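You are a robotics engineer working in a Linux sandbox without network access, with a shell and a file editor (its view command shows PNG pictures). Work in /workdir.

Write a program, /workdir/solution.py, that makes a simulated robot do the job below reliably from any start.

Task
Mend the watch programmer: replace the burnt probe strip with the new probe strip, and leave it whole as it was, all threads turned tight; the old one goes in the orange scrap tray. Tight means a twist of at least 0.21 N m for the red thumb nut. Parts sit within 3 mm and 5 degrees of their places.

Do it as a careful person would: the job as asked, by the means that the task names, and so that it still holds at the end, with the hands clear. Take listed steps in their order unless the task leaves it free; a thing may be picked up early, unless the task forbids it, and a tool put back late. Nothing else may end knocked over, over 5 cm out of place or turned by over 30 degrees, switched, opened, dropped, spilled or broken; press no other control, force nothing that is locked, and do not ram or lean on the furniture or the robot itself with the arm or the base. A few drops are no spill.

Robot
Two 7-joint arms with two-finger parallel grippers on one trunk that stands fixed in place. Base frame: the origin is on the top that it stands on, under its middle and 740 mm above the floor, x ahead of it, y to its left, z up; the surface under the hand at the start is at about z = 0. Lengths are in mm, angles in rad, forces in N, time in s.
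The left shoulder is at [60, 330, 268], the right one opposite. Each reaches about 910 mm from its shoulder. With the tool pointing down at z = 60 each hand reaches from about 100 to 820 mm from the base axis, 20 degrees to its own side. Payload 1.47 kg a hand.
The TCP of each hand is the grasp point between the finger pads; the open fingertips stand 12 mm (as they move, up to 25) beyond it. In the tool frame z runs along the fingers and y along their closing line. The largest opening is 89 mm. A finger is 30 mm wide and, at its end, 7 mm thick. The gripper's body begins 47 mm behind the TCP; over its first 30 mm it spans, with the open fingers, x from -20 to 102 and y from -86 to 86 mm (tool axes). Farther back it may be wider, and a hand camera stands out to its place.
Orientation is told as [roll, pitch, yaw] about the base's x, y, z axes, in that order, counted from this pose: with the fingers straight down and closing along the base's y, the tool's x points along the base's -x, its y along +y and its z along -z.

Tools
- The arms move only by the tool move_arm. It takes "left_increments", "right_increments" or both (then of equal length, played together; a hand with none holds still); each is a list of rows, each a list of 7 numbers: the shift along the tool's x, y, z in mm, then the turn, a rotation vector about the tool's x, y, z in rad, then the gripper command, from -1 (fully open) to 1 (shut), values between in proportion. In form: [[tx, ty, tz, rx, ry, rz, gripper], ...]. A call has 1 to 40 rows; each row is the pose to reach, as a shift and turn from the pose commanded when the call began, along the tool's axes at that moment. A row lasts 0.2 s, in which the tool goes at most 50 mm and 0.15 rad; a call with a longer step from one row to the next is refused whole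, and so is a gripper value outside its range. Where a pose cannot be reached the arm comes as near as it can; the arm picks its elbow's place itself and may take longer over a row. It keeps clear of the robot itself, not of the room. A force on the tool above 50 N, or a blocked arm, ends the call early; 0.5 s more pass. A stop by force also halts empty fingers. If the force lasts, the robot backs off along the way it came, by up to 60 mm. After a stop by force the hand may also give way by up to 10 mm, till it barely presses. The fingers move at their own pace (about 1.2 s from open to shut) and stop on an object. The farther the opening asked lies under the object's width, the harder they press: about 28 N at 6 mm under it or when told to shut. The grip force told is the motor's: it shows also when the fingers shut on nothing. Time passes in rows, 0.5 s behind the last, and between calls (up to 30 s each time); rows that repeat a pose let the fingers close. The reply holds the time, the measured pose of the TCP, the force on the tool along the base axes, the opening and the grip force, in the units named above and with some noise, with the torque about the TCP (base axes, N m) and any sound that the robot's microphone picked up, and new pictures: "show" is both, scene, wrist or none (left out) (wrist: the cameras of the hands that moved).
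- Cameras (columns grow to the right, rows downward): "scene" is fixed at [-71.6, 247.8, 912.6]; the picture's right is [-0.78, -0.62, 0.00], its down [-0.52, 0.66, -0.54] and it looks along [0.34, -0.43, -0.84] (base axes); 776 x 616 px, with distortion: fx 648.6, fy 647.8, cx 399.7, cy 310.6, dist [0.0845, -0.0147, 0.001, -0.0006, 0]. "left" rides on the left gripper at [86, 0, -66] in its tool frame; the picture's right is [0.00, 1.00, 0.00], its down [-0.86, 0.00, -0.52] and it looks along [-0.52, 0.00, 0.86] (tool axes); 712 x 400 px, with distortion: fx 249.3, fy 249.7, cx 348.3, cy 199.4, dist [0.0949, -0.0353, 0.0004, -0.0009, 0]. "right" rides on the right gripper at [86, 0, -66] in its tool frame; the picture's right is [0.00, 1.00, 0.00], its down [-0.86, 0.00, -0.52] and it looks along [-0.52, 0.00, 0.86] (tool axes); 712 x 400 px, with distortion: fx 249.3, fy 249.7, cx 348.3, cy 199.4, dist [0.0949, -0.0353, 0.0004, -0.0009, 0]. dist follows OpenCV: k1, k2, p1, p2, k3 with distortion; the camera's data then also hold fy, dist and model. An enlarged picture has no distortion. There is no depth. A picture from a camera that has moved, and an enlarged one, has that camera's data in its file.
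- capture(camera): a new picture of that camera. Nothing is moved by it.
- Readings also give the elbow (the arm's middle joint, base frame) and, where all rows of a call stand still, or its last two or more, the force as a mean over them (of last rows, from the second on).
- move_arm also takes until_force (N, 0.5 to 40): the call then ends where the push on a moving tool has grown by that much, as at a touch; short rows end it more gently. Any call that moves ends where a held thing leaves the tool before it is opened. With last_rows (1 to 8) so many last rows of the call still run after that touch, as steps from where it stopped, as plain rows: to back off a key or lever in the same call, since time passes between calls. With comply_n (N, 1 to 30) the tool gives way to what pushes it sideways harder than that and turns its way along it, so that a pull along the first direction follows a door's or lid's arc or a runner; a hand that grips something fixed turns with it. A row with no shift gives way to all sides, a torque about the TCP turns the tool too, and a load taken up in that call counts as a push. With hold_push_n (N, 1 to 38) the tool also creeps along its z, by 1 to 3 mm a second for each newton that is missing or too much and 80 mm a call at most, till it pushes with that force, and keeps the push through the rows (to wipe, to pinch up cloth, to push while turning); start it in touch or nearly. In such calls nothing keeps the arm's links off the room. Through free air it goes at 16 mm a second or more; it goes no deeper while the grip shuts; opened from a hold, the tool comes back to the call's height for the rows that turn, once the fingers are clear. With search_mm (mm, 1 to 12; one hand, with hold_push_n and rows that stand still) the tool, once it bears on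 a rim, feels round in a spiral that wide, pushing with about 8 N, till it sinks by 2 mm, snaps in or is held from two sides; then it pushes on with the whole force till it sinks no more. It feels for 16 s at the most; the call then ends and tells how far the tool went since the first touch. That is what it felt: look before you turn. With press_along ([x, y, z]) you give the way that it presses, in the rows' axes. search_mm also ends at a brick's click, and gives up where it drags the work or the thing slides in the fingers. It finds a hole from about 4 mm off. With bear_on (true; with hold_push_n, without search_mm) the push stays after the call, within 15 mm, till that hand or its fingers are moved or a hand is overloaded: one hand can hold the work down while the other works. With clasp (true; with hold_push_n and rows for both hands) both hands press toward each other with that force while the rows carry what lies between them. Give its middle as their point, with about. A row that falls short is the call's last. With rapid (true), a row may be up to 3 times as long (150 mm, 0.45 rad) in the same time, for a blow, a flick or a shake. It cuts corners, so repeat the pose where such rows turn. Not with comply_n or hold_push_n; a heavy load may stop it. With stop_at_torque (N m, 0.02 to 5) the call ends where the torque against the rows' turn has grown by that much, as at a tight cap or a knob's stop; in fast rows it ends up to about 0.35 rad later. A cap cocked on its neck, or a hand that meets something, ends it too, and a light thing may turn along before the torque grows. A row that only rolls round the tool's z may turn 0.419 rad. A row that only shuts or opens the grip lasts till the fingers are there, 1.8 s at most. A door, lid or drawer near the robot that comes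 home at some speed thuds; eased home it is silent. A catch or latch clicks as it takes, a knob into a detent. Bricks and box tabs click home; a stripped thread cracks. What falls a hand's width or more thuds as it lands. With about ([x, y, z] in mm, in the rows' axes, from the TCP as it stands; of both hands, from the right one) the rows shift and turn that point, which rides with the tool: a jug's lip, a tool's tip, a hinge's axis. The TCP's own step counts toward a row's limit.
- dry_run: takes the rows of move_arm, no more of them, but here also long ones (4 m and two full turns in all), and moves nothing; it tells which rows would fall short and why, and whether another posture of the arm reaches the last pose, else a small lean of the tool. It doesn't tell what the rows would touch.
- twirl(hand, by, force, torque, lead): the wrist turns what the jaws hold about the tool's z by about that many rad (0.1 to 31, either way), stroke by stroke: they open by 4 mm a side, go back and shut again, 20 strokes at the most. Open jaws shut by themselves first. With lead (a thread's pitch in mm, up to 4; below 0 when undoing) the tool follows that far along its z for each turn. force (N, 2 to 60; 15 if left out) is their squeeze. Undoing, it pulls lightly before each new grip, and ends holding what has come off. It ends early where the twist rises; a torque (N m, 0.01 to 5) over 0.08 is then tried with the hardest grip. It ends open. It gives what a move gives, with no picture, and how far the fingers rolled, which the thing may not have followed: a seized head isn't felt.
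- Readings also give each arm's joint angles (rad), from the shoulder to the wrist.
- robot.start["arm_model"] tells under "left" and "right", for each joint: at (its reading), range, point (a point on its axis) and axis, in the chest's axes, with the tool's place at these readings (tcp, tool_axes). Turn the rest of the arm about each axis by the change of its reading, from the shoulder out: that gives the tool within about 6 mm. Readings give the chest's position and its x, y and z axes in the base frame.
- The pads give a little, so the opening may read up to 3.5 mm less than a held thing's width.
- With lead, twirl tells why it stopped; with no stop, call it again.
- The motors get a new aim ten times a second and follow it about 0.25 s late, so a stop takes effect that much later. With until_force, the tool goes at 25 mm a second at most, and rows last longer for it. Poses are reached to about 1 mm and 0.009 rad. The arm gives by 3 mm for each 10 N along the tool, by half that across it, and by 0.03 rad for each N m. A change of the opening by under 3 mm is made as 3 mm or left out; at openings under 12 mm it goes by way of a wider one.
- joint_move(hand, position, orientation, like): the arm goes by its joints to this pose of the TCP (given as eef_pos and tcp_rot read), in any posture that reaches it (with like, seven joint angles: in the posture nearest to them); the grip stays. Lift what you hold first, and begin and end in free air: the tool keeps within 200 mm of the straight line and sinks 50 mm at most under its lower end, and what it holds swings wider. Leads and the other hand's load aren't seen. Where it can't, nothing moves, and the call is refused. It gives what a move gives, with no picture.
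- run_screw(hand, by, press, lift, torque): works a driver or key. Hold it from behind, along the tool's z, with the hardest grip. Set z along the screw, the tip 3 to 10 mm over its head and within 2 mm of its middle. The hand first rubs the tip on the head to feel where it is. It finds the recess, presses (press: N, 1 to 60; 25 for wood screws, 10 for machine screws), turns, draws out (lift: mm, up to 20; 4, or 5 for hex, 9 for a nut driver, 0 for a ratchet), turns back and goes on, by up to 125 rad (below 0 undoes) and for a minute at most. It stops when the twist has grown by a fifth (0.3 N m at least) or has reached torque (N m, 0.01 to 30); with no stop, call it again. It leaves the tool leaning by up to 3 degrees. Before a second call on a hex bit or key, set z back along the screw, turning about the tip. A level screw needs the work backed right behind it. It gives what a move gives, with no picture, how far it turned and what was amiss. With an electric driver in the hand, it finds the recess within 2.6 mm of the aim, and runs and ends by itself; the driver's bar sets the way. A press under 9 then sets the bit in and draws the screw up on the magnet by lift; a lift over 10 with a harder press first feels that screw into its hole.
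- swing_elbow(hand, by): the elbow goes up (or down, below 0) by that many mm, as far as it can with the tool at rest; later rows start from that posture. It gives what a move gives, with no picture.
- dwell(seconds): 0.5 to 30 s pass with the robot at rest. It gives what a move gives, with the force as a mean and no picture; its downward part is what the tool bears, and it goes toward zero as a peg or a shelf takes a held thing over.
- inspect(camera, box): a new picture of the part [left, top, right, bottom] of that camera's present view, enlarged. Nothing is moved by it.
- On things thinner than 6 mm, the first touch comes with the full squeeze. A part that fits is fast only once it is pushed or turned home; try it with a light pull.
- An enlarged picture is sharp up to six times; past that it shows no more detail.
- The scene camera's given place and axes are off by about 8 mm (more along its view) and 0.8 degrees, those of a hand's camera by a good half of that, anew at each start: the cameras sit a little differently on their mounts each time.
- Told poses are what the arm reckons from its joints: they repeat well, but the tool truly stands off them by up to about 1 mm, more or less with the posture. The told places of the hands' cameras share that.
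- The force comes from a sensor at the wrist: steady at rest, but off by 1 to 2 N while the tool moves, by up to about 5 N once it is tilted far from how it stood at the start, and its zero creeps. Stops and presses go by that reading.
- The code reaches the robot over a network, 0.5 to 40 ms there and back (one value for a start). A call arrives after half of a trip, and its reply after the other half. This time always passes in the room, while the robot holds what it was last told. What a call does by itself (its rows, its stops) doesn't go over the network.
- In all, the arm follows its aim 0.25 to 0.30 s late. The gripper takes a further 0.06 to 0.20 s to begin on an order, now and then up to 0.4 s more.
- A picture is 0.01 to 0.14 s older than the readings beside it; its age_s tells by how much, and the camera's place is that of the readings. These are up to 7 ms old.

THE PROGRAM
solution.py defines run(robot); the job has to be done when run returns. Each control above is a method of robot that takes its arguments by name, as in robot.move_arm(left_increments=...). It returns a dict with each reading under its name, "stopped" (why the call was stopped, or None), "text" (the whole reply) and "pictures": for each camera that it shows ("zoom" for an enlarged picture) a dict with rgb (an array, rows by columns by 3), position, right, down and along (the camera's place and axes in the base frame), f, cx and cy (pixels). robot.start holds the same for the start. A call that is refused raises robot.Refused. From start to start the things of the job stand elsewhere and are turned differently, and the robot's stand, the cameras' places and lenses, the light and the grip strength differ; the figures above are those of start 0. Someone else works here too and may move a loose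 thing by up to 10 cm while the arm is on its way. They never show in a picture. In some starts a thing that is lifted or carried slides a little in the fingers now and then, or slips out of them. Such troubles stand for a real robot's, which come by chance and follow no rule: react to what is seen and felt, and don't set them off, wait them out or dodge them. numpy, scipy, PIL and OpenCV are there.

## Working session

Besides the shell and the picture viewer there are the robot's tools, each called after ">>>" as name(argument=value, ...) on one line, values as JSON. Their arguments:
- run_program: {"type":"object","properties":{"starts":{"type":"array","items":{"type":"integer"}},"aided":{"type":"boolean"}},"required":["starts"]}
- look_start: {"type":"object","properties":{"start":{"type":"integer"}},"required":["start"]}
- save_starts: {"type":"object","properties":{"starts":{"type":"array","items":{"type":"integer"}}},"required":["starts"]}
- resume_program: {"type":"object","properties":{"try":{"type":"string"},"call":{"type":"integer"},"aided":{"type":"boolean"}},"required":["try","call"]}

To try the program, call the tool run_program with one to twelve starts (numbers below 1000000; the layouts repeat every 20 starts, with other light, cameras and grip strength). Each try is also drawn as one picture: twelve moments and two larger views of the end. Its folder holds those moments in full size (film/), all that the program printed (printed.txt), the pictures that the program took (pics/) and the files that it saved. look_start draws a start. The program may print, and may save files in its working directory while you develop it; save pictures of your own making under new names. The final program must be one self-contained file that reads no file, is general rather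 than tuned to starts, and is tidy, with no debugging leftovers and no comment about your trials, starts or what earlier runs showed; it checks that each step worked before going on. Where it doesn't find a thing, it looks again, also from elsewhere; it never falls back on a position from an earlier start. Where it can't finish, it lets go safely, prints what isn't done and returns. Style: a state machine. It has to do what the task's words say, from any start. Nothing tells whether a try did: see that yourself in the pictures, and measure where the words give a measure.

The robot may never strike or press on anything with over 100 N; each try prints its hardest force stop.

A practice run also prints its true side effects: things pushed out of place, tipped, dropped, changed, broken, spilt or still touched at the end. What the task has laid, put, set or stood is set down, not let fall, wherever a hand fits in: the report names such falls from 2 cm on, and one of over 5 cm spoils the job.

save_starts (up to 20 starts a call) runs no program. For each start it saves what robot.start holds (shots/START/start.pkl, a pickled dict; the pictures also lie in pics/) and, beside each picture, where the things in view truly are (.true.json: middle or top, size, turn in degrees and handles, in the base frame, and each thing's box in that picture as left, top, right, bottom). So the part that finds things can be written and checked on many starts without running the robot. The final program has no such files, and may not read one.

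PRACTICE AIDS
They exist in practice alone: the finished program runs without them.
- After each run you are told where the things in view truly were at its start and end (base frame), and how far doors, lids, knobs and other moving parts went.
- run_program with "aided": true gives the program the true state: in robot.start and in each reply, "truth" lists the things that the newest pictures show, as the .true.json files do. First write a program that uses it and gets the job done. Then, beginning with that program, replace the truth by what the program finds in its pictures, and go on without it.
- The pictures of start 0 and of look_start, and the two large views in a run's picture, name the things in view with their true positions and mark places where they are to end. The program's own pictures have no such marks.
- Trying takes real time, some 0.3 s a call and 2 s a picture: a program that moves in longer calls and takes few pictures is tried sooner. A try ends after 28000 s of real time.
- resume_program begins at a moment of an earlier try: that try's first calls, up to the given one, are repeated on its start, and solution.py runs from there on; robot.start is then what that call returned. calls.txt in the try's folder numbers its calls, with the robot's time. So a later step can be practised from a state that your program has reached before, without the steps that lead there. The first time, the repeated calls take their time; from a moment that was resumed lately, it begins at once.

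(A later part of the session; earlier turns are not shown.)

```bash
cd /workdir && sed -n 1,430p src/70_job.py
```

```text
# ---------------------------------------------------------------- the job

TRANSIT = 350.0          # the TCP's height for moves over the leaflet
PARKED, LOOKOUTS = 620.0, (480.0, 580.0, 400.0)
TRAY_FLOOR = 4.0
HEAD_DOWN = 2.6          # a nut that leans more can be righted from any side
NEARLY_SHUT = 3.0
STUD_NECK = 16.0         # a stud's threaded end; below it the stud is thicker
IN_HAND = (0.3, 1, 3, 0.002, 0.03, 0.01)    # how far a part may shift and turn between the pads
TIGHT = 0.35             # N m; the job asks for 0.21
SETBACKS_A_STEP, PLANS_A_STEP = 7, 16
ALL_ROUND = (-2.1, -0.7, 0.7, 2.1)
NUT_IN_HAND = (1.5, 1.5, 1.0, 0.01, 0.01, 0.1)
PROBES = ([(0, 0), (1, 0), (-1, 0), (0, 1), (0, -1), (2, 0), (-2, 0)],
          [(0, 0), (1.2, 1.2), (-1.2, -1.2), (-1.2, 1.2), (1.2, -1.2), (0, 2), (0, -2)])


class State(enum.Enum):
    SURVEY = enum.auto()
    CALIBRATE = enum.auto()
    ALLOT = enum.auto()
    NEXT = enum.auto()
    COUNT = enum.auto()
    PLAN = enum.auto()
    SIGHT = enum.auto()
    GRASP = enum.auto()
    PICK_UP = enum.auto()
    DRAG = enum.auto()
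    TURN_OVER = enum.auto()
    UNSCREW = enum.auto()
    LIFT = enum.auto()
    CARRY = enum.auto()
    ENTER = enum.auto()
    CENTRE = enum.auto()
    LOWER = enum.auto()
    SCREW = enum.auto()
    TIGHTEN = enum.auto()
    RELEASE = enum.auto()
    VERIFY = enum.auto()
    RECOVER = enum.auto()
    FIND = enum.auto()
    SEARCH = enum.auto()
    INSPECT = enum.auto()
    WITHDRAW = enum.auto()
    END = enum.auto()


class Job:
    """The state machine. Each state is the method of its name, and gives the next state."""

    def __init__(self, robot):
        self.robot = robot
        self.arms = [Arm(robot, "left"), Arm(robot, "right")]
        first, second = (Part(f"{side} thumb nut", NUT, shift(x, 0, 84), Place.SEAT)
                         for side, x in (("left", -STUD_X), ("right", STUD_X)))
        self.bar = bar = Part("clamp bar", BAR, shift(z=66), Place.SEAT)
        self.plate = plate = Part("nest plate", PLATE, shift(z=47), Place.SEAT)
        burnt = Part("burnt probe strip", BURNT_STRIP, shift(z=35), Place.SEAT)
        self.new = Part("new probe strip", STRIP, shift(z=35), Place.TABLE)
        self.modules = [Part(f"watch module {k}", MODULE, shift(x, 0, 8), Place.SEAT, plate)
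                        for k, x in enumerate(NESTS_X, 1)]
        self.room = Room(self.arms, [first, second, bar, plate, burnt, self.new, *self.modules])
        self.steps = [Step(part, Place.TABLE) for part in (first, second, bar, plate)] + [Step(burnt, Place.TRAY)]
        self.steps += [Step(part, Place.SEAT) for part in (self.new, plate, bar, first, second)]
        # The bar rocks on the modules, so the nuts are drawn up in turns, with the bar level.
        self.steps += [Step(second, Place.SEAT, SEATED, slack=0.8), Step(first, Place.SEAT, SEATED),
                       Step(second, Place.SEAT, TIGHT), Step(first, Place.SEAT, TIGHT)]
        self.views = []
        self.device_for = {}     # the programmer's pose as each arm reckons it
        self.parked = set()
        self.lost = []           # parts that have to be looked for
        self.shaken = False      # whether something has fallen since the modules were last seen in their nests
        self.setbacks = self.plans = 0
        self.arm = self.part = self.target = None
        self.held = None         # the part's pose in the tool's frame
        self.seen = None         # the same as the camera makes it out, which is a little off in height and pitch
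        self.clarity = 0.0       # the share of its edges that the camera made out then
        self.goal = None         # the pose that it is to be brought to
        self.holding = False

    def run(self):
        state = State.SURVEY
        while state is not State.END:
            state = self.advance(state)

    def advance(self, state):
        try:
            return getattr(self, state.name.lower())()
        except (Setback, self.robot.Refused) as trouble:
            print(f"Setback in {state.name}: {trouble}")
            self.setbacks += 1
            if isinstance(trouble, Slipped) and self.holding:
                self.part.pose, self.holding, self.shaken = self.arm.pose @ self.held, False, True
                if self.part is self.plate:
                    self.plate.kind = BARE_PLATE
            return State.END if state is State.WITHDRAW or self.setbacks > 2 * SETBACKS_A_STEP else State.RECOVER

    # ------------------------------------------------------------ getting about

    @staticmethod
    def lookout(arm, z):
        """A pose high before the arm's base, with the camera looking down on the table."""
        return downward(*arm.base, z, 0) @ shift(x=210) @ spin(y=0.4)

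    def above(self, arm, pose):
        """The pose at the height for long moves that lies nearest to straight above this one."""
        spoke = pose[:2, 3] - arm.base
        place = arm.base + spoke * np.clip(np.linalg.norm(spoke), 200, 560) / np.linalg.norm(spoke)
        return downward(*place, TRANSIT, heading(pose))

    def park(self, arm):
        if arm not in self.parked:
            if arm.aim[2, 3] < TRANSIT - 5:
                clear = at_height(arm.aim, max(arm.aim[2, 3], 200))
                with contextlib.suppress(OutOfReach):
                    arm.follow(line(arm.aim, clear) + line(clear, self.above(arm, arm.aim)))
            arm.jump(self.lookout(arm, PARKED))
            self.parked.add(arm)

    def travel(self, goal):
        """Bring the working hand to a pose in free air, with the other arm out of the way."""
        self.park(self.room.other(self.arm))
        if self.arm.is_wound_up and not self.holding:
            self.park(self.arm)
        self.steer(self.arm, goal)

    def steer(self, arm, goal):
        if arm in self.parked:
            self.parked.remove(arm)
            arm.jump(self.above(arm, goal))
        load, balls = self.part if self.holding and arm is self.arm else None, hand_balls(arm.opening)
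        if load:
            balls = np.vstack([balls, load_balls(load.kind, self.held)])
        way = self.room.route(arm, arm.aim, goal, balls, load)
        if way is None:
            arm.beyond.append(goal)
            raise OutOfReach(f"the {arm.side} hand has no clear way")
        legs = zip([arm.aim] + way[1], way[1])
        arm.venture([pose for leg in legs for pose in line(*leg, 30 if load else 45, 0.145)] + [goal])

    def easiest(self, poses, reluctance=0.7):
        """Of these poses in free air the one that suits the working arm best, the earlier the better; or None."""
        cost = self.room.strain(self.arm, np.array(poses), self.arm.opening, self.room.fixtures())
        cost += reluctance * np.arange(len(poses))
        return poses[cost.argmin()] if np.isfinite(cost.min()) else None

    def overview(self, z):
        """Pictures of the whole table from both hands at this height: of its front part and of its back part."""
        views = []
        for arm in sorted(self.arms, key=lambda each: each is not self.arm):
            self.park(arm)
        for arm in self.arms:
            arm.jump(self.lookout(arm, z))
            for pitch in (0, 0.28):
                arm.glide(arm.aim @ spin(y=pitch), rest=1)
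                views.append(arm.look())
                if arm.camera.table is None:
                    arm.camera.table = table_colour(views[-1])
            arm.jump(self.lookout(arm, PARKED))
        return views

    def views_from(self, choices):
        """The working hand's views, each from the easiest of some poses, as far as it reaches them."""
        views = []
        for poses in choices:
            if (pose := self.easiest(poses)) is not None:
                with contextlib.suppress(OutOfReach):
                    self.travel(pose)
                    views.append(self.arm.look())
        return views

    def views_round(self, centre, rolls):
        """Views of a place from above, one for each roll."""
        azimuths = self.arm.bearing(centre) + np.array(rolls)
        return self.views_from([downward(*centre[:2, 3], z, azimuth) @ shift(x) for x in (60, 30, 0, -30)]
                               for azimuth, z in zip(azimuths, itertools.cycle((230, 190))))

    def views_close(self):
        """Views straight down on the nuts, from where the hand will be when it brings the long parts."""
        ends = [self.room.device @ spin(z=side) for side in (0, np.pi)]
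        poses = [downward(*(end @ shift(x=40))[:2, 3], 135, heading(end)) for end in ends]
        return self.views_from([pose] for pose in sorted(poses, key=self.arm.roll, reverse=True))

    # ------------------------------------------------------------ getting to know the table

    def survey(self):
        """Find the programmer, the leaflet, the tray and the new strip."""
        room, self.views = self.room, []
        for z in LOOKOUTS:
            self.views += self.overview(z)
            score, device = NUT_PAIR.find(self.views, room.chart)
            room.device = device if inverse(device)[1, 3] < 0 else device @ spin(z=np.pi)
            if min(score, self.find_surroundings()) > 0.35:
                return State.CALIBRATE
        raise Setback("not all things of the job are in sight")

    def find_surroundings(self):
        room = self.room
        leaflet_score, room.leaflet = find_leaflet(self.views, room.device)
        tray_score, room.tray = find_tray(self.views, room.chart)
        strip_score, self.new.pose = STRIP.blot.find(self.views, room.chart, blinds=room.blinds(self.new))
        room.map_table(self.views)
        return min(leaflet_score, tray_score, strip_score)

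    def calibrate(self):
        """Each hand looks at the programmer from all round, to learn how its camera sits and where the studs are."""
        room = self.room
        for self.arm in [arm for arm in self.arms if arm not in self.device_for]:
            views = self.views_round(room.device, np.array(ALL_ROUND) + 0.15 * self.setbacks)
            if len(views) < 2:
                raise Setback(f"the {self.arm.side} hand can't look at the programmer")
            self.arm.camera.error = np.zeros(6)
            pose, share = calibrate(views, room.device, self.arm.camera)
            if share < 0.5:
                raise Setback(f"the {self.arm.side} camera doesn't make out the programmer")
            room.device = pose
            self.device_for[self.arm], _ = refine(whole_shape(), pose, views + 2 * self.views_close(),
                                                  (3, 3, 0, 0, 0, 0.02), camera=self.arm.camera)
            print("   near", self.arm.camera.error[:3], (1000 * self.arm.camera.error[3:]).round(), self.device_for[self.arm][:2, 3], heading(self.device_for[self.arm]))
        self.find_surroundings()
        for part in room.parts:
            if part.place is Place.SEAT and not part.carrier:
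                part.pose = room.device @ part.seat
        return State.ALLOT

    def allot(self):
        """Keep the nearest free places on the table for the long parts."""
        for self.part in (self.plate, self.bar):
            if self.choose_grip(Place.TABLE):
                self.room.taken.append((self.part, (self.goal, *self.part.kind.box, 8)))
        return State.NEXT

    # ------------------------------------------------------------ planning a step

    def next(self):
        """Take up the first step that is not done."""
        while self.steps and self.steps[0].done:
            print(f"Done: {self.steps.pop(0)}.")
            self.setbacks = self.plans = 0
        if not self.steps:
            return State.INSPECT
        self.part = self.lost[0] if self.lost else self.steps[0].part
        if self.lost:
            return State.FIND
        if self.shaken and self.bar.place is Place.TABLE and self.part.place and not self.part.carrier:
            return State.COUNT
        return State.PLAN if self.plans < PLANS_A_STEP else State.WITHDRAW

    def count(self):
        """See whether the modules lie in their nests. Those that don't go back there by way of the table."""
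        self.part = plate = self.plate
        views = self.survey_near(plate.pose)
        pose, share = fit(BARE_PLATE, self.pose_for(self.arm), views, (3, 3, 0, 0, 0, 0.02), (2, 2, 0, 0, 0, 0.02))
        if share < FAIR_FIT:
            raise Setback(f"the {plate.name} isn't where it was")
        for module in self.modules:
            module.pose = pose @ module.seat
            seen, share = fit(MODULE, module.pose, views, (1.5, 1.5, 0, 0, 0, 0), (2, 2, 2, 0.1, 0.1, 0.1))
            off = inverse(module.pose) @ seen
            print("   nest %.2f" % share, off[:3, 3], rotvec(off[:3, :3]))
            if share < FAIR_FIT or np.abs(off[:3, 3]).max() > 2.2 or np.linalg.norm(rotvec(off[:3, :3])) > 0.08:
                module.place = None
                self.lost.append(module)
        self.steps[:0] = [Step(module, place) for place in (Place.TABLE, Place.SEAT) for module in self.lost]
        plate.pose, plate.kind, self.shaken = pose, BARE_PLATE if self.lost else PLATE, bool(self.lost)
        for module in () if self.lost else self.modules:
            module.pose = None
        return State.NEXT

    def seat_for(self, arm):
        return (self.part.carrier.pose if self.part.carrier else self.device_for[arm]) @ self.part.seat

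    def pose_for(self, arm):
        return self.seat_for(arm) if self.part.place is Place.SEAT else self.part.pose

    def on_stud(self, pose):
        return self.part.kind is NUT and not self.part.lean and apart(pose, self.room.device @ self.part.seat) < 4

    def is_askew(self):
        """Whether the part lies as it fell, in none of its places."""
        return self.part.place is None and not self.on_stud(self.part.pose)

    def sense(self):
        """Which way the present step turns a nut that is on its stud."""
        return DO_UP if self.steps[0].twist and self.part.place is Place.SEAT else UNDO

    def stroke_window(self, arm):
        """The middle of the best range of rolls for turning the nut on its stud, and what it costs."""
        middles, seat = np.linspace(-0.8, 0.8, 9), self.seat_for(arm)
        costs = [self.room.strain(arm, np.array([self.at_stud(arm, seat, middle + roll)
                                                 for roll in np.linspace(-STROKE / 2, STROKE / 2, 9)]),
                                  self.part.opening, self.room.fixtures()).max() for middle in middles]
        return middles[np.argmin(costs)], min(costs)

    @staticmethod
    def at_stud(arm, nut, roll):
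        return downward(*nut[:2, 3], nut[2, 3] + NUT.grip_height, arm.bearing(nut) + roll)

    def grips(self, arm):
        """The ways to hold the part: its pose in the tool's frame, and what that way costs."""
        kind, lean, pose = self.part.kind, self.part.lean, self.pose_for(arm)
        if self.on_stud(pose):
            roll, cost = self.stroke_window(arm)
            return [(inverse(self.at_stud(arm, pose, roll - self.sense() * STROKE / 2)) @ pose, cost)]
        sides = (np.arange(14) + 0.5) * np.pi / 7 if kind is NUT else np.arange(4 if kind is MODULE and lean else 2) * np.pi / (2 if kind is MODULE and lean else 1)
        if kind.is_small and lean:
            ways = [(spin(z=side) @ pitched(PITCH_RANGE[0]), 0) for side in (sides if lean > HEAD_DOWN else [0])]
            ways += [(spin(z=side) @ shift(x) @ pitched(0), 5 + abs(x)) for side in np.arange(24) * np.pi / 12
                     for x in (0, 7, -7)]
        else:
            places, height = kind.grip_places, kind.grip_height
            if self.is_askew() and not kind.is_small:
                places = np.array([0, 20, -20, 40, -40]) + HANDS_APART / 2 * bool(self.part.needs_turning_over)
                height = max(height, 26.0 * bool(lean))
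            ways = [(spin(z=side) @ shift(x, 0, height) @ spin(x=np.pi), 0.4 * rank)
                    for side in sides for rank, x in enumerate(places)]
        place = self.room.place_under(pose)
        at = None if place is Place.SEAT and self.part.place is not Place.SEAT else place
        obstacles = self.room.fixtures() + self.room.things(self.part, at)
        strains = self.room.strain(arm, np.array([pose @ way for way, _ in ways]), self.part.opening, obstacles)
        return [(inverse(way), cost + strain) for (way, cost), strain in zip(ways, strains)]

    def goals(self, arm, held, start, target):
        """Poses of the part at the target, and what each costs the arm with the part held like this."""
        room, kind = self.room, self.part.kind
        if target is Place.TABLE:
            poses, costs = room.parking(arm, self.part, held, start)
            return [(poses[k], costs[k]) for k in np.argsort(costs)[:40:4]]
        home = raised(room.tray, TRAY_FLOOR) if target is Place.TRAY else self.seat_for(arm)
        if kind is NUT:
            roll, cost = self.stroke_window(arm)
            return [(flat(*home[:3, 3], heading(self.at_stud(arm, home, roll + STROKE / 2) @ held)), cost)]
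        poses = [home @ spin(z=2 * np.pi * k / kind.symmetry) for k in range(kind.symmetry)]
        obstacles = room.fixtures() + room.things(self.part, target)
        return list(zip(poses, room.strain(arm, np.array(poses) @ inverse(held), self.part.opening, obstacles)))

    def choose(self, grips, target):
        """Settle on the one of these grips (arm, held, cost, tool pose) that has the best way to the target."""
        part, best = self.part, np.inf
        options = [(cost + more, arm, held, tool, goal) for arm, held, cost, tool in grips
                   for goal, more in self.goals(arm, held, tool, target) if np.isfinite(more)]
        for cost, arm, held, tool, goal in sorted(options, key=lambda option: option[0]):
            balls = np.vstack([hand_balls(part.kind.size[1]), load_balls(part.kind, held)])
            if cost < best and (way := self.room.route(arm, tool, goal @ inverse(held), balls, part)):
                if cost + way[0] < best:
                    best, self.arm, self.held, self.goal, self.target = cost + way[0], arm, held, goal, target
        return best < np.inf

    def choose_anew(self, target):
        """With the part in hand, settle on a goal at the target."""
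        return self.choose([(self.arm, self.held, 0, self.arm.aim)], target)

    def choose_grip(self, target):
        """Settle on the arm, the grip and the goal at the target. Tells whether there are any."""
        grips = [(arm, held, cost + 0.3 * (arm is not self.arm), self.pose_for(arm) @ inverse(held))
                 for arm in self.arms for held, cost in self.grips(arm) if np.isfinite(cost)]
        grips.sort(key=lambda grip: grip[2])
        return self.choose(grips[:4] if target is Place.TABLE else grips, target)

    def plan(self):
        """A part goes by the table if it lies askew, or if no arm reaches both it and its place."""
        self.plans += 1
        target = Place.TABLE if self.is_askew() and self.steps[0].place is Place.SEAT else self.steps[0].place
        if self.choose_grip(target) or self.choose_grip(Place.TABLE):
            return State.SIGHT
        if self.part.place is not Place.SEAT:
            return State.DRAG
        raise Setback(f"no hand can take the {self.part.name} to its place")

    # ------------------------------------------------------------ seeing the part

    def hover(self, tool):
        """Where the hand looks from at a part that it grips with this pose: if it can, so that it sees both ends."""
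        kind = self.part.kind
        above = raised(downward(*tool[:3, 3], heading(tool)), 50 if kind.is_small else 95)
        best = self.easiest([above @ shift(max(kind.size[0] / 2 - 96 + self.held[0, 3], 0)), above], reluctance=5)
        return above if best is None else best

    def look_twice(self):
        """The hand's view from where it is, and one from a step aside, which gives depth."""
        arm = self.arm
        views = [arm.look()]
        aside = self.easiest([arm.aim @ shift(*step) for step in ((0, 60, -10), (0, -60, -10), (-50, 0, -10))])
        if aside is not None:
            arm.glide(aside, rest=1)
            views.append(arm.look())
        return views

    def locate(self, views, guess, reach=0):
        """The part near the guess in a hand's views, or within reach of it by its colour; None if it isn't there.

        One view can't tell how high the part lies, so it is taken to lie as high as the guess.
        """
        kind, room, guesses, depth = self.part.kind, self.room, [guess], len(views) > 1
        if reach:
            score, spot = kind.blot.find(views, Chart.around(guess, reach + kind.size[0] / 2),
                                         blinds=room.blinds(self.part, Place.TRAY))
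            if score > 0.3 and (apart(spot, guess) > 10 or abs(spot[:3, 0] @ guess[:3, 1]) > 0.06):
                guesses.append(levelled(facing_like(spot, guess), TRAY_FLOOR * (room.place_under(spot) is Place.TRAY)))
        fits = []
        for each in guesses:
            if self.on_stud(each):
                spans, freedom = (1.5, 1.5, 3 * depth, 0, 0, 0), (0.7, 0.7, 3 * depth, 0, 0, 0.1)
            elif each[2, 3] > TRAY_FLOOR + 2:
                spans = (3, 3, 4.5 * depth, 0, 0.035 * depth, 0.012)
                freedom = (2, 2, 3 * depth, 0.02 * depth, 0.02 * depth, 0.02)
            else:
                spans, freedom = (12, 7.5, 0, 0, 0, 0.06 * (kind is not NUT)), (3, 3, 0, 0, 0, 0.1)
            fits.append(fit(kind, each, views, spans, freedom))
        pose, share = max(fits, key=lambda pair: pair[1])
        return pose if share > GOOD_FIT else None

    def note(self, pose):
        """Keep the part's pose, and the place that it is in with that pose."""
        part, room = self.part, self.room
        place, feet = room.place_under(pose), apply(pose, part.kind.underside)
        floor = TRAY_FLOOR * (place is Place.TRAY)
        is_flat = feet[:, 2].max() < floor + 6 and tilt(pose) < 0.15
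        off = apply(inverse(self.seat_for(self.arm)) @ pose, part.kind.ends)
        if place is Place.SEAT or np.abs(off.mean(0)).max() < 5:
            place = Place.SEAT
            print("   off", off.round(1).tolist())
            is_in = not part.lean and max(abs(off[:, 0].mean()), *np.abs(off[:, 1])) < 3 and off[:, 2].max() < 4
        elif place is Place.TRAY and self.steps[0].place is Place.TRAY:
            is_in = np.all(np.abs(apply(inverse(room.tray), feet)) < (120, 50, 25))
        else:
            is_in = is_flat and not part.lean
        part.pose, part.place = levelled(pose, floor) if is_flat else pose, place if is_in else None
```

```bash
cd /workdir && sed -n 430,840p src/70_job.py
```

```text
        part.pose, part.place = levelled(pose, floor) if is_flat else pose, place if is_in else None

    def sight(self):
        """Look at the part from above the planned grip."""
        arm, part = self.arm, self.part
        guess = self.pose_for(arm)
        self.travel(self.hover(guess @ inverse(self.held)))
        if self.is_askew():
            return State.PICK_UP
        pose = self.locate([arm.look()], guess, 130 * (self.room.place_under(guess) is not Place.SEAT))
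        if pose is None:
            raise Setback(f"the {part.name} isn't where it was")
        if self.on_stud(pose):
            pose = frame(pose[:3, 3], guess[:3, :3])
        self.note(pose)
        return State.NEXT if apart(pose, guess) > 12 or abs(wrap(heading(pose) - heading(guess))) > 0.2 else State.GRASP

    # ------------------------------------------------------------ taking it

    def approach(self):
        """Bring the open fingers to just above the part. Gives the tool's pose for the grip."""
        arm, tool = self.arm, self.part.pose @ inverse(self.held)
        arm.try_out([raised(tool, 30), tool])
        arm.opening = self.part.opening
        arm.glide(tool @ shift(z=-45))
        arm.settle(tool @ shift(z=-22))
        return tool

    def pick_up(self):
        """Take a part that lies askew. A small one that has tipped over is turned toward upright on its way."""
        arm, part, tool = self.arm, self.part, self.approach()
        arm.glide(tool, step=3.5, until_force=6)
        if arm.pose[2, 3] > tool[2, 3] + 7:
            raise Setback(f"the fingers meet something beside the {part.name}")
        arm.grip(NEARLY_SHUT)
        if not NEARLY_SHUT + 3 < arm.width < part.kind.size[1] + 10:
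            raise Setback(f"the fingers don't have the {part.name}")
        self.held, self.clarity, self.holding = inverse(arm.pose) @ part.pose, 0.0, True
        if part.kind.is_small and part.lean and tool[2, 0] < -0.1:
            self.held = inverse(pitched(min(part.lean + PITCH_RANGE[0], PITCH_RANGE[1])))
            if not self.choose_anew(Place.TABLE):
                raise Setback(f"there is no room to right the {part.name}")
        return State.LIFT

    def drag(self):
        """Draw a part that the fingers don't get round into the open."""
        ways = [(*self.room.drags(arm, self.part), arm) for arm in self.arms]
        cost, start, end, self.arm = min(ways, key=lambda way: way[0])
        if np.isinf(cost):
            raise Setback(f"no hand gets at the {self.part.name}")
        arm = self.arm
        self.travel(raised(start, 50))
        arm.grip(0)
        arm.sink(start[2, 3] - 12, step=2, force=3)
        arm.aim = arm.pose
        arm.follow(line(arm.aim, at_height(end, arm.aim[2, 3]), step=3), hold_push_n=6, until_force=20)
        arm.aim = arm.pose
        arm.glide(raised(arm.aim, 60))
        arm.grip(self.part.opening)
        return State.FIND

    def turn_over(self):
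        """Hand a long part that has tipped over to the other arm, which takes it from its top."""
        giver, taker, part = self.arm, self.room.other(self.arm), self.part
        body, back = self.held @ part.kind.lie(part.lean), shift(z=-STAND_OFF)
        grip = body @ shift(z=part.kind.grip_height) @ spin(x=np.pi, z=0) @ spin(z=np.pi * (body[0, 0] > 0))
        grip[0, 3] = -HANDS_APART
        offer = self.room.meeting(giver, grip)
        self.travel(offer @ back)
        taker.opening = part.kind.size[1] + 30
        self.steer(taker, offer @ grip @ back)
        giver.settle(offer)
        try:
            taker.settle(giver.pose @ grip @ shift(z=-50))
            if taker.glide(giver.pose @ grip, step=4, until_force=7):
                raise Setback(f"the {taker.side} fingers meet the {part.name}")
            taker.grip(part.kind.squeeze)
            if not part.kind.is_between(taker.width):
                raise Setback(f"the {taker.side} fingers don't get the {part.name}")
            self.arm, self.held, part.lean = taker, inverse(grip) @ body, 0.0
        finally:
            free = self.room.other(self.arm)
            free.grip(part.kind.size[1] + 30)
            free.glide(free.aim @ back, step=25)
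        self.park(giver)
        if not self.choose_anew(Place.TABLE):
            raise Setback(f"there is no room to lay the {part.name} down")
        return State.CARRY

    def grasp(self):
        arm, part, kind, tool = self.arm, self.part, self.part.kind, self.approach()
        pose = self.locate([arm.look()], part.pose)
        if pose is None or apart(pose, part.pose) > 4:
            raise Setback(f"the {part.name} is no longer under the hand")
        if arm.glide(tool, step=3.5, until_force=7) and arm.pose[2, 3] > tool[2, 3] + 2:
            raise Setback(f"the fingers meet something beside the {part.name}")
        arm.grip(kind.squeeze)
        if not kind.is_between(arm.width):
            raise Setback(f"the fingers don't have the {part.name}")
        if self.on_stud(part.pose) and self.sense() == DO_UP:
            return State.TIGHTEN
        self.learn_hold()
        if self.on_stud(part.pose):
            return State.UNSCREW
        self.holding, part.place = True, None
        return State.LIFT

    def learn_hold(self):
        """See how the part sits in the fingers while it still rests, as its height and pitch are known then."""
        arm, kind = self.arm, self.part.kind
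        views, guess = [arm.look()], self.held.copy()
        guess[[0, 2], 3] = (inverse(arm.pose) @ self.part.pose)[[0, 2], 3]
        pose, _ = fit(kind, arm.pose @ guess, views, (0, 0, 0, 0, 0, 0) if kind is not NUT else (3, 3, 0, 0, 0, 0),
                      (0.05, 1, 0, 0, 0, 0.01) if kind is not NUT else (1.5, 1.5, 0, 0, 0, 0.1))
        seen, self.clarity = refine(kind.shape, pose, views, IN_HAND if kind is not NUT else NUT_IN_HAND)
        print("   seen %.2f" % self.clarity, (inverse(pose) @ seen)[:3, 3])
        if kind is NUT:
            pose[:3, :3] = seen[:3, :3] = (arm.pose @ guess)[:3, :3]
        self.held, self.seen = inverse(arm.pose) @ pose, inverse(arm.pose) @ seen

    def wrench(self, nut):
        return Wrench(self.arm, nut, self.part.seat[2, 3], self.stroke_window(self.arm)[0])

    def unscrew(self):
        self.part.place, self.part.twist = None, 0.0
        self.wrench(self.part.pose).run_off()
        self.holding = True
        return State.LIFT

    def lift(self):
        """Draw the part straight up, clear of what it stands in."""
        arm, part = self.arm, self.part
        foot = arm.pose @ self.held
        clear = {Place.SEAT: part.seat[2, 3] + part.kind.entry + 6, Place.TRAY: 40, Place.TABLE: 12}
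        rise = max(clear[self.room.place_under(foot)] - apply(foot, part.kind.ends)[:, 2].min(), 3)
        if arm.glide(raised(arm.aim, rise), step=5, until_force=15):
            part.pose, self.holding = arm.pose @ self.held, False
            raise Setback(f"the {part.name} sticks")
        self.check_hold()
        return State.TURN_OVER if part.needs_turning_over and not self.setbacks > SETBACKS_A_STEP else State.CARRY

    def check_hold(self):
        """See whether the part has slid in the fingers."""
        arm, kind = self.arm, self.part.kind
        if arm.width < arm.opening + 3:
            raise Slipped(f"the {self.part.name} has left the fingers")
        if not self.clarity:
            return
        views, guess = [arm.look()], arm.pose @ self.seen
        if kind is NUT:
            pose, share = fit(kind, guess, views, (4.5, 4.5, 0, 0, 0, 0), NUT_IN_HAND)
            pose[:3, :3] = guess[:3, :3]
        else:
            pose, share = refine(kind.shape, guess, views, IN_HAND)
            pads = arm.pose @ shift(z=finger_length(arm.width) - 10)
            for sideways, swing in itertools.product((0, 12), (0, 0.16, -0.16, 0.32, -0.32, 0.48, -0.48)):
                if share < (0.7 if sideways else 0.9) * self.clarity:
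                    sunk = pads @ shift(z=4.5) @ spin(y=swing) @ inverse(pads) @ guess
                    slid, more = fit(kind, sunk, views, (sideways, 0, 4.5, 0, 0.08, 0), IN_HAND)
                    pose, share = (slid, more) if more > share + 0.05 else (pose, share)
        print("   share %.2f of %.2f" % (share, self.clarity))
        if share < 0.7 * self.clarity:
            self.clarity = 0
            raise Setback(f"the {self.part.name} isn't seen in the fingers as it was")
        seen = inverse(arm.pose) @ pose
        self.seen, self.held = seen, seen @ inverse(self.seen) @ self.held
        if self.target is Place.SEAT and tilt(spin(x=np.pi) @ self.held) > 0.12:
            raise Setback(f"the {self.part.name} has swung in the fingers")

    # ------------------------------------------------------------ bringing it and setting it down

    def carry(self):
        """Bring the part over its goal."""
        self.bring()
        if self.target is Place.TRAY and not self.is_over_tray():
            self.aim_at_tray()
            self.bring()
        return State.ENTER if self.target is Place.SEAT else State.LOWER

    def bring(self):
        height = self.part.kind.entry + 12 if self.target is Place.SEAT else CARRY_FLOOR
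        height = TRAY_BOX[1][2] + MARGIN if self.target is Place.TRAY else height
        self.travel(raised(self.goal, height) @ inverse(self.held))
        self.check_hold()

    def held_view(self):
        view = self.arm.look()
        view.blinds.append((self.arm.pose @ self.held @ self.part.kind.lie(self.part.lean), *self.part.kind.box))
        return view

    def is_over_tray(self):
        """Whether the tray's rim shows all round the part in the hand."""
        _, share = fit_tray(self.room.tray, [self.held_view()], reach=12)
        print("   over tray %.2f" % share)
        return share > 0.5

    def note_tray(self, views):
        """See where the tray stands now. Tells whether it was seen."""
        room = self.room
        score, pose = find_tray(views, Chart.around(room.tray, 300))
        print("   tray", round(score, 2), pose[:2, 3], heading(pose))
        room.tray = pose if score > 0.45 else room.tray
        return score > 0.45

    def aim_at_tray(self):
        """Look for the tray from beside its place, where the strip in the hand doesn't hide it."""
        tool = raised(self.goal @ inverse(self.held), 130)
        sides = [tool @ shift(45, y) @ spin(z=roll) for roll in (0, 0.6, -0.6) for y in (-120, 120)]
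        while (pose := self.easiest(sides)) is not None:
            sides = [side for side in sides if side is not pose]
            self.travel(pose)
            if self.note_tray([self.held_view()]) or self.note_tray([each.look() for each in self.parked]):
                if self.choose_anew(Place.TRAY) or self.choose_anew(Place.TABLE):
                    return
                break
        raise Setback("the hand doesn't get over the tray")

    def enter(self):
        """Feel the part onto the ends of its studs or between its brackets."""
        arm, kind = self.arm, self.part.kind
        if kind is NUT:
            return self.enter_nut()
        height, inside = kind.entry, max(kind.entry - 9, 2)
        for probe in PROBES[self.setbacks % 2]:
            goal = self.goal @ shift(*probe)
            tool = goal @ inverse(self.held)
            arm.settle(raised(tool, height + 4))
            arm.sink(tool[2, 3] + inside - 3, step=1.0, force=3)
            print("   probe", probe, (arm.pose - tool)[:3, 3].round(1), arm.force, arm.torque)
            height = arm.pose[2, 3] - tool[2, 3]
            if height < inside:
                self.goal = goal
                return State.CENTRE if kind.entry > STUD_NECK else State.LOWER
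            arm.glide(raised(arm.aim, 5), rest=1)
            self.check_hold()
        raise Setback(f"the {self.part.name} doesn't go in")

    def centre(self):
        """The studs are thicker below their ends, so feel out the middle of the play before going down."""
        arm = self.arm
        level, neck = arm.aim[2, 3], (self.goal @ inverse(self.held))[2, 3] + self.part.kind.entry - STUD_NECK
        for _ in range(5):
            middle = arm.feel_play(at_height(arm.aim, level), reach=3.2)
            print("   centre", (inverse(self.goal) @ middle @ self.held)[:2, 3], wrap(heading(middle @ self.held) - heading(self.goal)) * 1000)
            arm.settle(middle)
            self.goal = at_height(middle @ self.held, self.goal[2, 3])
            arm.sink(neck - 7, step=1.0, force=3)
            print("   neck", round(arm.pose[2, 3] - neck, 1))
            if arm.pose[2, 3] < neck - 4.5:
                return State.LOWER
        raise Setback(f"the {self.part.name} doesn't go down its studs")

    def enter_nut(self):
        arm, tool = self.arm, self.goal @ inverse(self.held)
        arm.settle(raised(tool, NUT.entry + 3))
        if not arm.glide(raised(tool, THREAD_LENGTH - 4), step=1.0, until_force=3):
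            raise Setback(f"the {self.part.name} misses its stud")
        touch = arm.pose[2, 3] - tool[2, 3]
        if touch > THREAD_LENGTH + 1.5:
            arm.feel_in(push=5, reach=5)
        height = arm.pose[2, 3] - tool[2, 3]
        print("   nut", round(touch, 1), round(height, 1), (arm.pose - tool)[:2, 3], arm.force)
        if height > max(THREAD_LENGTH + 3, touch - 4.5):
            raise Setback(f"the {self.part.name} doesn't go onto its stud")
        return State.SCREW

    def lower(self):
        """Feel the part down till it rests."""
        arm, tool = self.arm, self.goal @ inverse(self.held)
        if self.target is not Place.SEAT:
            arm.glide(raised(tool, arm.aim[2, 3] - tool[2, 3]))
        arm.sink(tool[2, 3] + 8, step=4, force=5)
        arm.sink(tool[2, 3] - 7, step=1.0, force=3)
        print("   down", (arm.pose - tool)[:3, 3].round(1), arm.force, arm.torque)
        if arm.pose[2, 3] > tool[2, 3] + 10:
            if self.target is Place.TABLE:
                self.room.taken.append((None, (self.goal, *self.part.kind.box, 0)))
            raise Setback(f"the {self.part.name} stops short of its place")
        if self.target is Place.SEAT:
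            self.check_hold()
            print("   ends", apply(inverse(self.goal) @ arm.pose @ self.held, self.part.kind.ends)[:, 2])
        return State.RELEASE

    def screw(self):
        """Start the nut on its thread and run it down."""
        wrench = self.wrench(self.arm.pose @ self.held)
        wrench.catch()
        self.part.pose, self.holding = self.goal, False
        wrench.run_on()
        return State.RELEASE

    def tighten(self):
        step, nut = self.steps[0], self.part
        wrench = self.wrench(nut.pose)
        wrench.seat()
        if step.twist > SEATED:
            twist = wrench.tighten(step.twist)
            print(f"The {nut.name} stands {twist:.2f} N m.")
            if twist < 0.75 * step.twist:
                raise Setback(f"the {nut.name} doesn't get tight")
        if step.slack:
            wrench.regrip(UNDO)
            wrench.turn(UNDO * step.slack, step=0.1)
        nut.twist = step.twist
        return State.RELEASE

    def release(self):
        arm = self.arm
        self.part.pose, self.holding = self.goal, False
        arm.grip(self.part.opening)
        clear, above = raised(arm.aim, 25), self.hover(arm.aim)
        with contextlib.suppress(OutOfReach):
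            arm.follow(line(arm.aim, clear, 12) + line(clear, above) + [above])
        return State.VERIFY if self.clarity else State.FIND

    def verify(self):
        """See that the part lies where it was meant to."""
        part = self.part
        views = self.look_twice() if self.target is Place.SEAT else [self.arm.look()]
        if self.target is Place.TRAY:
            self.note_tray(views)
        pose = self.locate(views, part.pose)
        if pose is not None:
            self.note(pose)
        if pose is None or part.place is not self.target:
            raise Setback(f"the {part.name} isn't seen {self.target.value}")
        return State.NEXT

    # ------------------------------------------------------------ after a setback

    def recover(self):
        """Try again with the part in hand, or set it down; with an empty hand, get clear and look for it."""
        arm, given_up = self.arm, self.setbacks > SETBACKS_A_STEP
        if self.part is None:
            return State.WITHDRAW if self.setbacks > 2 else State.SURVEY
        if self.holding and self.setbacks <= SETBACKS_A_STEP + 2:
            self.choose_anew(Place.TABLE)
            return State.LIFT
        if self.holding:
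            self.holding = False
            arm.sink(self.part.kind.grip_height - 7, step=2, force=4)
        if arm not in self.parked:
            arm.grip(self.part.opening)
            arm.glide(at_height(arm.aim, max(arm.aim[2, 3], 220)), rest=1)
        return State.WITHDRAW if given_up else State.FIND

    def survey_near(self, centre):
        """Views of a place from all round, by the arm that suits it."""
        last = self.arm
        self.arm = min(self.arms, key=lambda arm: abs(apart(centre, arm.base) - 330) + 60 * (arm is not last))
        return self.views_round(centre, np.array(ALL_ROUND) + 0.15 * (self.setbacks - 1))

    def examine(self, centre, first=True):
        """Look at a place from all round. Tells whether the part is near there, and notes how it lies."""
        part, room, views = self.part, self.room, self.survey_near(centre)
        if len(views) < 2:
            return False
        kind, volume = part.kind, room.volume(centre, views, part)
        ways = list(seek_small(kind, volume) if kind.is_small else seek_long(kind, volume, self.seat_for(self.arm)))
        for each in sorted(ways, key=lambda way: -way[0])[:3]: print("   way", round(each[0]), room.likelihood(part.kind, *each[1:]), each[1][:3, 3], round(np.degrees(heading(each[1]))), round(tilt(each[1]), 2), round(each[2], 1))
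        if not ways:
            return False
        _, stance, part.lean = max(ways, key=lambda way: way[0] * room.likelihood(kind, *way[1:]))
        self.note(stance if part.lean else facing_like(stance, part.pose))
        self.lost = [each for each in self.lost if each is not part]
        return self.examine(stance, first=False) if first and apart(stance, centre) > 80 else True

    def find(self):
        """Look for the part round where it was last. A fallen plate may have strewn its modules over the table."""
        if self.part.kind is BARE_PLATE:
            self.room.map_table(self.overview(LOOKOUTS[0]))
        return State.NEXT if self.examine(self.part.pose) else State.SEARCH

    def search(self):
        """Look for the part all over the table, and then closely at the likeliest places."""
        part, room = self.part, self.room
        spots = [part.kind.blot.find([view], room.chart, blinds=room.blinds(part))
                 for view in self.overview(LOOKOUTS[self.setbacks % len(LOOKOUTS)])]
        places = [pose for score, pose in sorted(spots, key=lambda spot: -spot[0]) if score > 0.25] + [room.device, room.tray]
        for k, place in enumerate(places):
            if all(apart(place, other) > 80 for other in places[:k]) and self.examine(place):
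                return State.NEXT
        raise Setback(f"the {part.name} is nowhere to be seen")

    # ------------------------------------------------------------ the end

    def inspect(self):
        """A last look at the whole programmer."""
        views = self.views_round(self.room.device, (-0.7, 0.7))
        _, share = refine(whole_shape(), self.device_for[self.arm], views, (1, 1, 1, 0, 0, 0.005))
        print("   whole", share)
        print("The programmer is whole again." if share > 0.5 else "The programmer doesn't look as it did.")
        return State.WITHDRAW

    def withdraw(self):
        for step in self.steps:
            print(f"Not done: {step}.")
        for arm in sorted(self.arms, key=lambda each: each is not self.arm):
            self.park(arm)
        return State.END


def run(robot):
    Job(robot).run()
```

```bash
cd /workdir && cat src/45_parts.py src/47_seek.py
```

```text
# ---------------------------------------------------------------- the parts

GOOD_FIT, FAIR_FIT = 0.6, 0.52    # shares of a part's edges that have to show


def prism(length, width, radius, *levels):
    return np.vstack([rounded(length, width, radius, 0, z) for z in levels])


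@dataclass
class Sketch:
    """A small part in two colours. Its layers are convex solids, each with how much it shows of both."""

    colours: tuple
    middle: float        # the height of its body's middle
    turns: tuple         # about its own axis, that make it look different
    from_above: list
    from_below: list

    def draw(self, view, pose, half):
        """Where it shows each colour, in a patch about its middle."""
        corner = view.project(apply(pose, self.middle * UP)) - half
        patch = np.zeros((2 * half + 1, 2 * half + 1, 2), np.uint8)
        for solid, shows in self.from_above if (inverse(pose) @ view.pose)[2, 3] > 0 else self.from_below:
            outline = cv2.convexHull(np.rint(16 * (view.project(apply(pose, solid)) - corner)).astype(np.int32))
            cv2.fillConvexPoly(patch, outline, shows, cv2.LINE_8, 4)
        return np.moveaxis(patch, 2, 0).astype(np.float32)


KNOB, HUB, CASE = prism(27.6, 27.6, 13.8, 6.5, 19), prism(16, 16, 8, 0, 6.5), prism(33, 39, 8, 1, 10)
NUT_SKETCH = Sketch((dark_red, brass), 13.0, (0,), [(KNOB, (2, 0)), (prism(8, 8, 4, 19), (0, 0))],
                    [(KNOB, (2, 0)), (HUB, (0, 0)), (prism(16, 16, 8, 0), (0, 3)), (prism(7, 7, 3.5, 0), (0, 0))])
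MODULE_SKETCH = Sketch((blue, black), 5.5, np.arange(4) * np.pi / 4,
                       [(CASE, (2, 0)), (prism(*DISPLAY, 11), (0, 1))], [(CASE, (2, 0))])


@dataclass(eq=False)
class Kind:
    """What a kind of part looks like and how it is held."""

    shape: Shape
    blot: Blot
    size: tuple          # length, width, height
    grip_height: float   # of the TCP above its foot
    grip_places: tuple   # of the TCP along it, toward the camera; the best one first
    symmetry: int        # how many ways round it fits
    entry: float         # how far above its seat it meets the studs or the brackets
    sketch: Sketch = None

    @property
    def is_small(self):
        return self.size[0] < WIDE_OPEN

    @property
    def squeeze(self):
        """The opening for a full grip; not narrower, so that empty fingers catch nothing else."""
        return self.size[1] - 8

    def is_between(self, opening):
        """Whether fingers that have shut to this opening have the part."""
        return -4 < opening - self.size[1] < 2.5

    @property
    def box(self):
        length, width, height = self.size
        return np.array([-length / 2, -width / 2, 0]), np.array([length / 2, width / 2, height])

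    @property
    def ends(self):
        return np.array([(end * (self.size[0] / 2 - 15), 0, 0) for end in (-1, 1)])

    @property
    def underside(self):
        length, width, _ = self.size
        return np.array([(x, y, 0) for x in np.linspace(-length / 2, length / 2, int(length / 20) + 2)
                         for y in (-width / 2, 0, width / 2)])

    def lie(self, lean):
        """The pose of a part that has tipped over by lean, in its stance: a frame in the middle of its lowest side.

        A small part tips about the stance's y, a long one about its length.
        """
        length, width, height = self.size
        if not self.is_small:
            return shift(z=(width if lean % np.pi else height) / 2) @ spin(x=lean) @ shift(z=-height / 2)
        middle, sine, cosine = self.sketch.middle, np.sin(lean), np.cos(lean)
        rise = max((length / 2 - 1) * sine + (height - middle) * abs(cosine), 8 * sine + middle * cosine)
        return shift(z=rise) @ spin(y=lean) @ shift(z=-middle)


NUT = Kind(nut_shape(), Blot(red, 16, 26, 26), (30, 30, 19), 28.0, (0,), 7, 16.0, NUT_SKETCH)
MODULE = Kind(module_shape(), Blot(blue, 8, 33, 39), (33, 39, 11), 27.5, (0,), 2, 4.0, MODULE_SKETCH)
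BAR = Kind(bar_shape(), Blot(not_brown, 14, 256, 26), (256, 24, 18), 30.0, (0, 12, -12), 2, 27.2)
PLATE = Kind(plate_shape(), Blot(not_brown, 8, 256, 54), (256, 54, 19), 22.5, (0, 8, -8), 1, 53.0)
BARE_PLATE = replace(PLATE, shape=plate_shape(modules=False), size=(256, 54, 12))
STRIP = Kind(strip_shape(), Blot(green, 10, 190, 30), (190, 30, 20), 26.0, (0, 15, 30, 45, 60, -20, -40, -60), 2, 5.0)
BURNT_STRIP = replace(STRIP, shape=strip_shape(probes=False))


class Place(enum.Enum):
    SEAT = "in its seat"
    TABLE = "on the table"
    TRAY = "in the scrap tray"


@dataclass(eq=False)
class Part:
    name: str
    kind: Kind
    seat: np.ndarray         # in the frame of its carrier, or else of the programmer
    place: Place = None      # None while it is in none of them
    carrier: "Part" = None
    pose: np.ndarray = None  # its stance, if it has tipped over; None while it rides on its carrier
    lean: float = 0.0        # how far it has tipped over
    twist: float = 0.0       # what a nut has been turned up to

    @property
    def opening(self):
        is_on_side = not self.kind.is_small and self.lean % np.pi
        return self.kind.size[2 if is_on_side else 1] + 22

    @property
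    def needs_turning_over(self):
        return self.lean and not self.kind.is_small and self.kind is not BURNT_STRIP


@dataclass
class Step:
    part: Part
    place: Place
    twist: float = 0.0       # to turn a seated nut up to
    slack: float = 0.0       # the angle to turn it back by after that

    @property
    def done(self):
        return self.part.place is self.place and self.part.twist >= self.twist

    def __str__(self):
        return f"{self.part.name} " + (f"turned up to {self.twist} N m" if self.twist else self.place.value)


def fit(kind, guess, views, spans, freedom):
    """The pose of a part near the guess by its edges, and the share of them that fits."""
    phases = np.linspace(-1, 1, 6, endpoint=False) * np.pi / 7 if kind is NUT else [0]
    fits = [refine(kind.shape, vote(kind.shape, guess @ spin(z=phase), views, spans), views, freedom)
            for phase in phases]
    return max(fits, key=lambda pair: pair[1])


def calibrate(views, guess, camera):
    """Find a camera's error from its views of the whole programmer. Gives that one's pose and the share that fits."""
    shape = whole_shape()
    seeds = []
    for view in views:
        rough = vote(shape, guess, [view], (27, 27, 21, 0, 0, 0.05), pitch=3)
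        rough = vote(shape, rough, [view], (6, 6, 6, 0, 0, 0.025))
        seeds.append(refine(shape, rough, [view], (5, 5, 5, 0.015, 0.015, 0.02)))
    best = max(share for _, share in seeds)
    good = [k for k, (_, share) in enumerate(seeds) if share >= 0.85 * best]
    pose, _ = refine(shape, guess, [views[k] for k in good], (20, 20, 0, 0, 0, 0.05), (1, 1, 0.6), camera,
                     [seeds[k][0] for k in good])
    return refine(shape, pose, views, (3, 3, 0, 0, 0, 0.02), (1.5, 1, 0.6, 0.4, 0.4), camera)


# ---------------------------------------------------------------- finding a part that has fallen

class Volume:
    """The space above a piece of the table, as a chart on many levels, but for what known boxes fill.

    clutter holds the boxes whose edges may be taken for those of the part.
    """

    CELL, RISE = 2.0, 4.0

    def __init__(self, centre, views, known, clutter, reach=230):
        self.chart = Chart.around(centre, reach, self.CELL)
        self.levels = np.arange(4, 140, self.RISE)
        self.views, self.known, self.clutter = views, known, grown(clutter, 4)
        self.open = [self.is_open(self.chart.points + level * UP) for level in self.levels]

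    def is_open(self, points):
        return ~is_within(points, grown(self.known, 3))

    def agreed(self, picture_of, measure=lambda chart: chart, masks=()):
        """The mean over the views of a measure on their charts. It is strongest on the level that a thing is on."""
        looks = [(view, picture_of(view).astype(np.float32), view.clear(masks)) for view in self.views]
        layers = []
        for level, is_open in zip(self.levels, self.open):
            total = count = np.float32(0)
            for view, picture, clear in looks:
                pixels = view.project(self.chart.points + level * UP)
                seen = view.sample(clear, pixels) > 0.99
                total, count = total + measure(view.sample(picture, pixels)) * seen, count + seen
            layers.append(total * is_open / np.maximum(count, 2))
        return np.dstack(layers)

    def is_strange(self, points):
        """Whether there is something at these points that is neither a known thing nor what lies under them."""
        looks = [view.sample(backdrop(view).astype(np.float32), view.project(points)[None])[0, view.sees(points)]
                 for view in self.views]
        return is_within(points, self.known).mean() < 0.25 and (np.concatenate(looks) < 0.5).sum() > 0.8 * len(points)

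    def bars(self, edges, length, width):
        """The best places for two parallel edges so long and so far apart: poses midway between them."""
        piece, stride, pad = 32, 8, 14
        steps = np.arange(len(edges)) * self.CELL - len(edges) * self.CELL / 2
        grid = np.stack(np.meshgrid(steps, steps, [0.0], indexing="ij"), -1)[:, :, 0]
        middles = np.arange(piece - length, length - piece + 8, 2 * piece) / 2
        half, found = round(width / 2 / self.CELL), []
        for yaw in np.arange(0, np.pi, 0.03):
            turned = flat(*self.chart.points.mean((0, 1)), yaw)
            along = -(self.chart.at(edges, apply(turned, grid)) * np.exp(-2j * yaw).astype(edges.dtype)).real
            pieces = ndimage.uniform_filter1d(along, int(piece / self.CELL), axis=0)[::int(stride / self.CELL)]
            left, right = np.roll(pieces, half, 1), np.roll(pieces, -half, 1)
            pairs = np.pad(np.minimum(left, right) + (left + right) / 2, ((pad, pad), (0, 0), (pad, pad)))
            for slope in np.linspace(-0.45, 0.45, 19):
                starts = pad + np.rint(np.outer(middles, (np.cos(slope) / stride, np.sin(slope) / self.RISE))).astype(int)
                scores = sum(pairs[i:i + len(pieces), :, k:k + len(self.levels)] for i, k in starts)
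                i, j, k = np.unravel_index(scores.argmax(), scores.shape)
                found.append((scores[i, j, k], turned @ shift(steps[0] + i * stride, steps[j], self.levels[k]) @ spin(y=-slope)))
        return distinct(pose for _, pose in sorted(found, key=lambda pair: -pair[0])[:200])


DEBUG = False
def distinct(poses):
    """Those of these poses of a long thing that don't lie along an earlier one."""
    kept = []
    for pose in poses:
        if all(np.abs(apply(inverse(other) @ pose, [(-60, 0, 0), (60, 0, 0)])[:, 1:]).max() > 8 for other in kept):
            kept.append(pose)
    return kept


def edge_field(chart):
    """A chart's steps in colour as complex numbers: up to 1 in size, at twice the angle of their direction."""
    gx, gy = np.gradient(chart, axis=(0, 1))
    doubled = ((gx + 1j * gy) ** 2).sum(2)
    return ndimage.gaussian_filter(doubled / (np.abs(doubled) + 60), 0.7).astype(np.complex64)


def seek_long(kind, volume, hint):
    """The ways that a long part may lie in the volume: the evidence for each, its stance and its lean."""
    views, (low, high) = volume.views, kind.shape.solids[0]
    _, width, thickness = high - low
    fields = [volume.agreed(lambda view: view.smooth, edge_field, masks) for masks in (volume.clutter, ())]
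    guesses = [(hint, 0)]
    for view in views:
        view.blinds += grown(volume.known, -2)
    for leans, across, deep in (((0, np.pi), width, thickness), ((-np.pi / 2, np.pi / 2), thickness, width)):
        faces = distinct(face for edges in fields for face in volume.bars(edges, kind.size[0], across)[:3])
        for face, lean in itertools.product(faces, leans):
            pose = face @ shift(z=-deep / 2) @ spin(x=lean) @ shift(*-(low + high) / 2)
            pose = vote(kind.shape, pose, views, (24, 3, 4.5, 0, 0.03, 0.02))
            guesses.append((vote(kind.shape, pose, views, (3, 3, 4.5, 0.5, 0, 0)), lean))
    spine = (low + high) / 2 + np.outer(np.linspace(-0.48, 0.48, 25), (kind.size[0], 0, 0))
    for guess, lean in guesses:
        pose, share = fit(kind, guess, views, (3, 3, 3, 0, 0, 0), (4, 3, 3, 0.1, 0.03, 0.03))
        scans = [scan for view in views if (scan := Scan(view, kind.shape, pose, 1.2)).count]
        points = sum(scan.count for scan in scans)
        if DEBUG: print("     ", round(share, 2), points, volume.is_strange(apply(pose, spine)), lean, apply(pose, (0, 0, kind.size[2] / 2)).round(), round(tilt(pose), 2))
        if share > FAIR_FIT and points > 120 and volume.is_strange(apply(pose, spine)):
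            marks = sum((scan.fits(*scan.match(0.4))[~scan.lengthwise] - 0.35).sum() for scan in scans)
            yield 200 * (share - 0.4) + marks, pose @ inverse(kind.lie(lean)), lean


def seek_small(kind, volume):
    """How a small part lies where the volume has most of its colour: the evidence, its stance and its lean."""
    sketch, half = kind.sketch, 32
    amount = ndimage.gaussian_filter(volume.agreed(kind.blot.colour), 9 / np.array([volume.CELL] * 2 + [volume.RISE]))
    amount /= 1 + np.linalg.norm(volume.chart.points - volume.chart.points.mean((0, 1)), axis=2)[..., None] / 300
    i, j, k = np.unravel_index(amount.argmax(), amount.shape)
    spot = volume.chart.points[i, j] + volume.levels[k] * UP
    places = spot + 1.5 * (np.indices((25, 25, 13)).reshape(3, -1).T - (12, 12, 6))
    places, looks, found = places[volume.is_open(places)], [], []
    for view in volume.views:
        middle, clear = view.project(spot), view.clear()
        if 0 < view.sample(clear, middle[None, None]).item():
            pictures = [(2 * colour(view).astype(np.float32) - 1) * clear for colour in sketch.colours]
            patches = [cv2.getRectSubPix(picture, (4 * half + 1,) * 2, middle.tolist()) for picture in pictures]
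            pixel_area = (np.linalg.norm(view.pose[:3, 3] - spot) / view.focal[0]) ** 2
            looks.append((view, patches, (view.project(places) - middle + half)[None], pixel_area))
    if len(looks) < 2 or not len(places):
        return
    for lean, own in itertools.product(np.linspace(0, np.pi, 17), sketch.turns):
        for yaw in np.linspace(0, 2 * np.pi, int(32 * np.sin(lean)) + 1, endpoint=False):
            pose, area = flat(*spot, yaw) @ spin(y=lean) @ spin(z=own) @ shift(z=-sketch.middle), 0
            for view, patches, pixels, pixel_area in looks:
                masks = sketch.draw(view, pose, half)
                matches = sum(cv2.matchTemplate(*pair, cv2.TM_CCORR) for pair in zip(patches, masks))
                area = area + view.sample(matches, pixels)[0] * pixel_area / len(looks)
            foot = places[area.argmax()] - apply(kind.lie(lean), sketch.middle * UP)
            found.append((area.max(), flat(*foot, yaw + own * np.cos(lean) * (np.sin(lean) < 0.5)), lean))
    area, stance, lean = max(found, key=lambda way: way[0])
    if DEBUG: print("     small", spot, round(area), stance[:3, 3], round(np.degrees(heading(stance))), round(lean, 2))
    if area > 500:
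        if lean < 0.5:
            spans = (3, 3, 6, 0, 0, 0.8 * (kind is MODULE))
            pose, share = fit(kind, stance, volume.views, spans, (3, 3, 3, 0.1, 0.1, 0.1))
            stance, lean = pose if share > GOOD_FIT else stance, 0
        yield area, stance, lean
```

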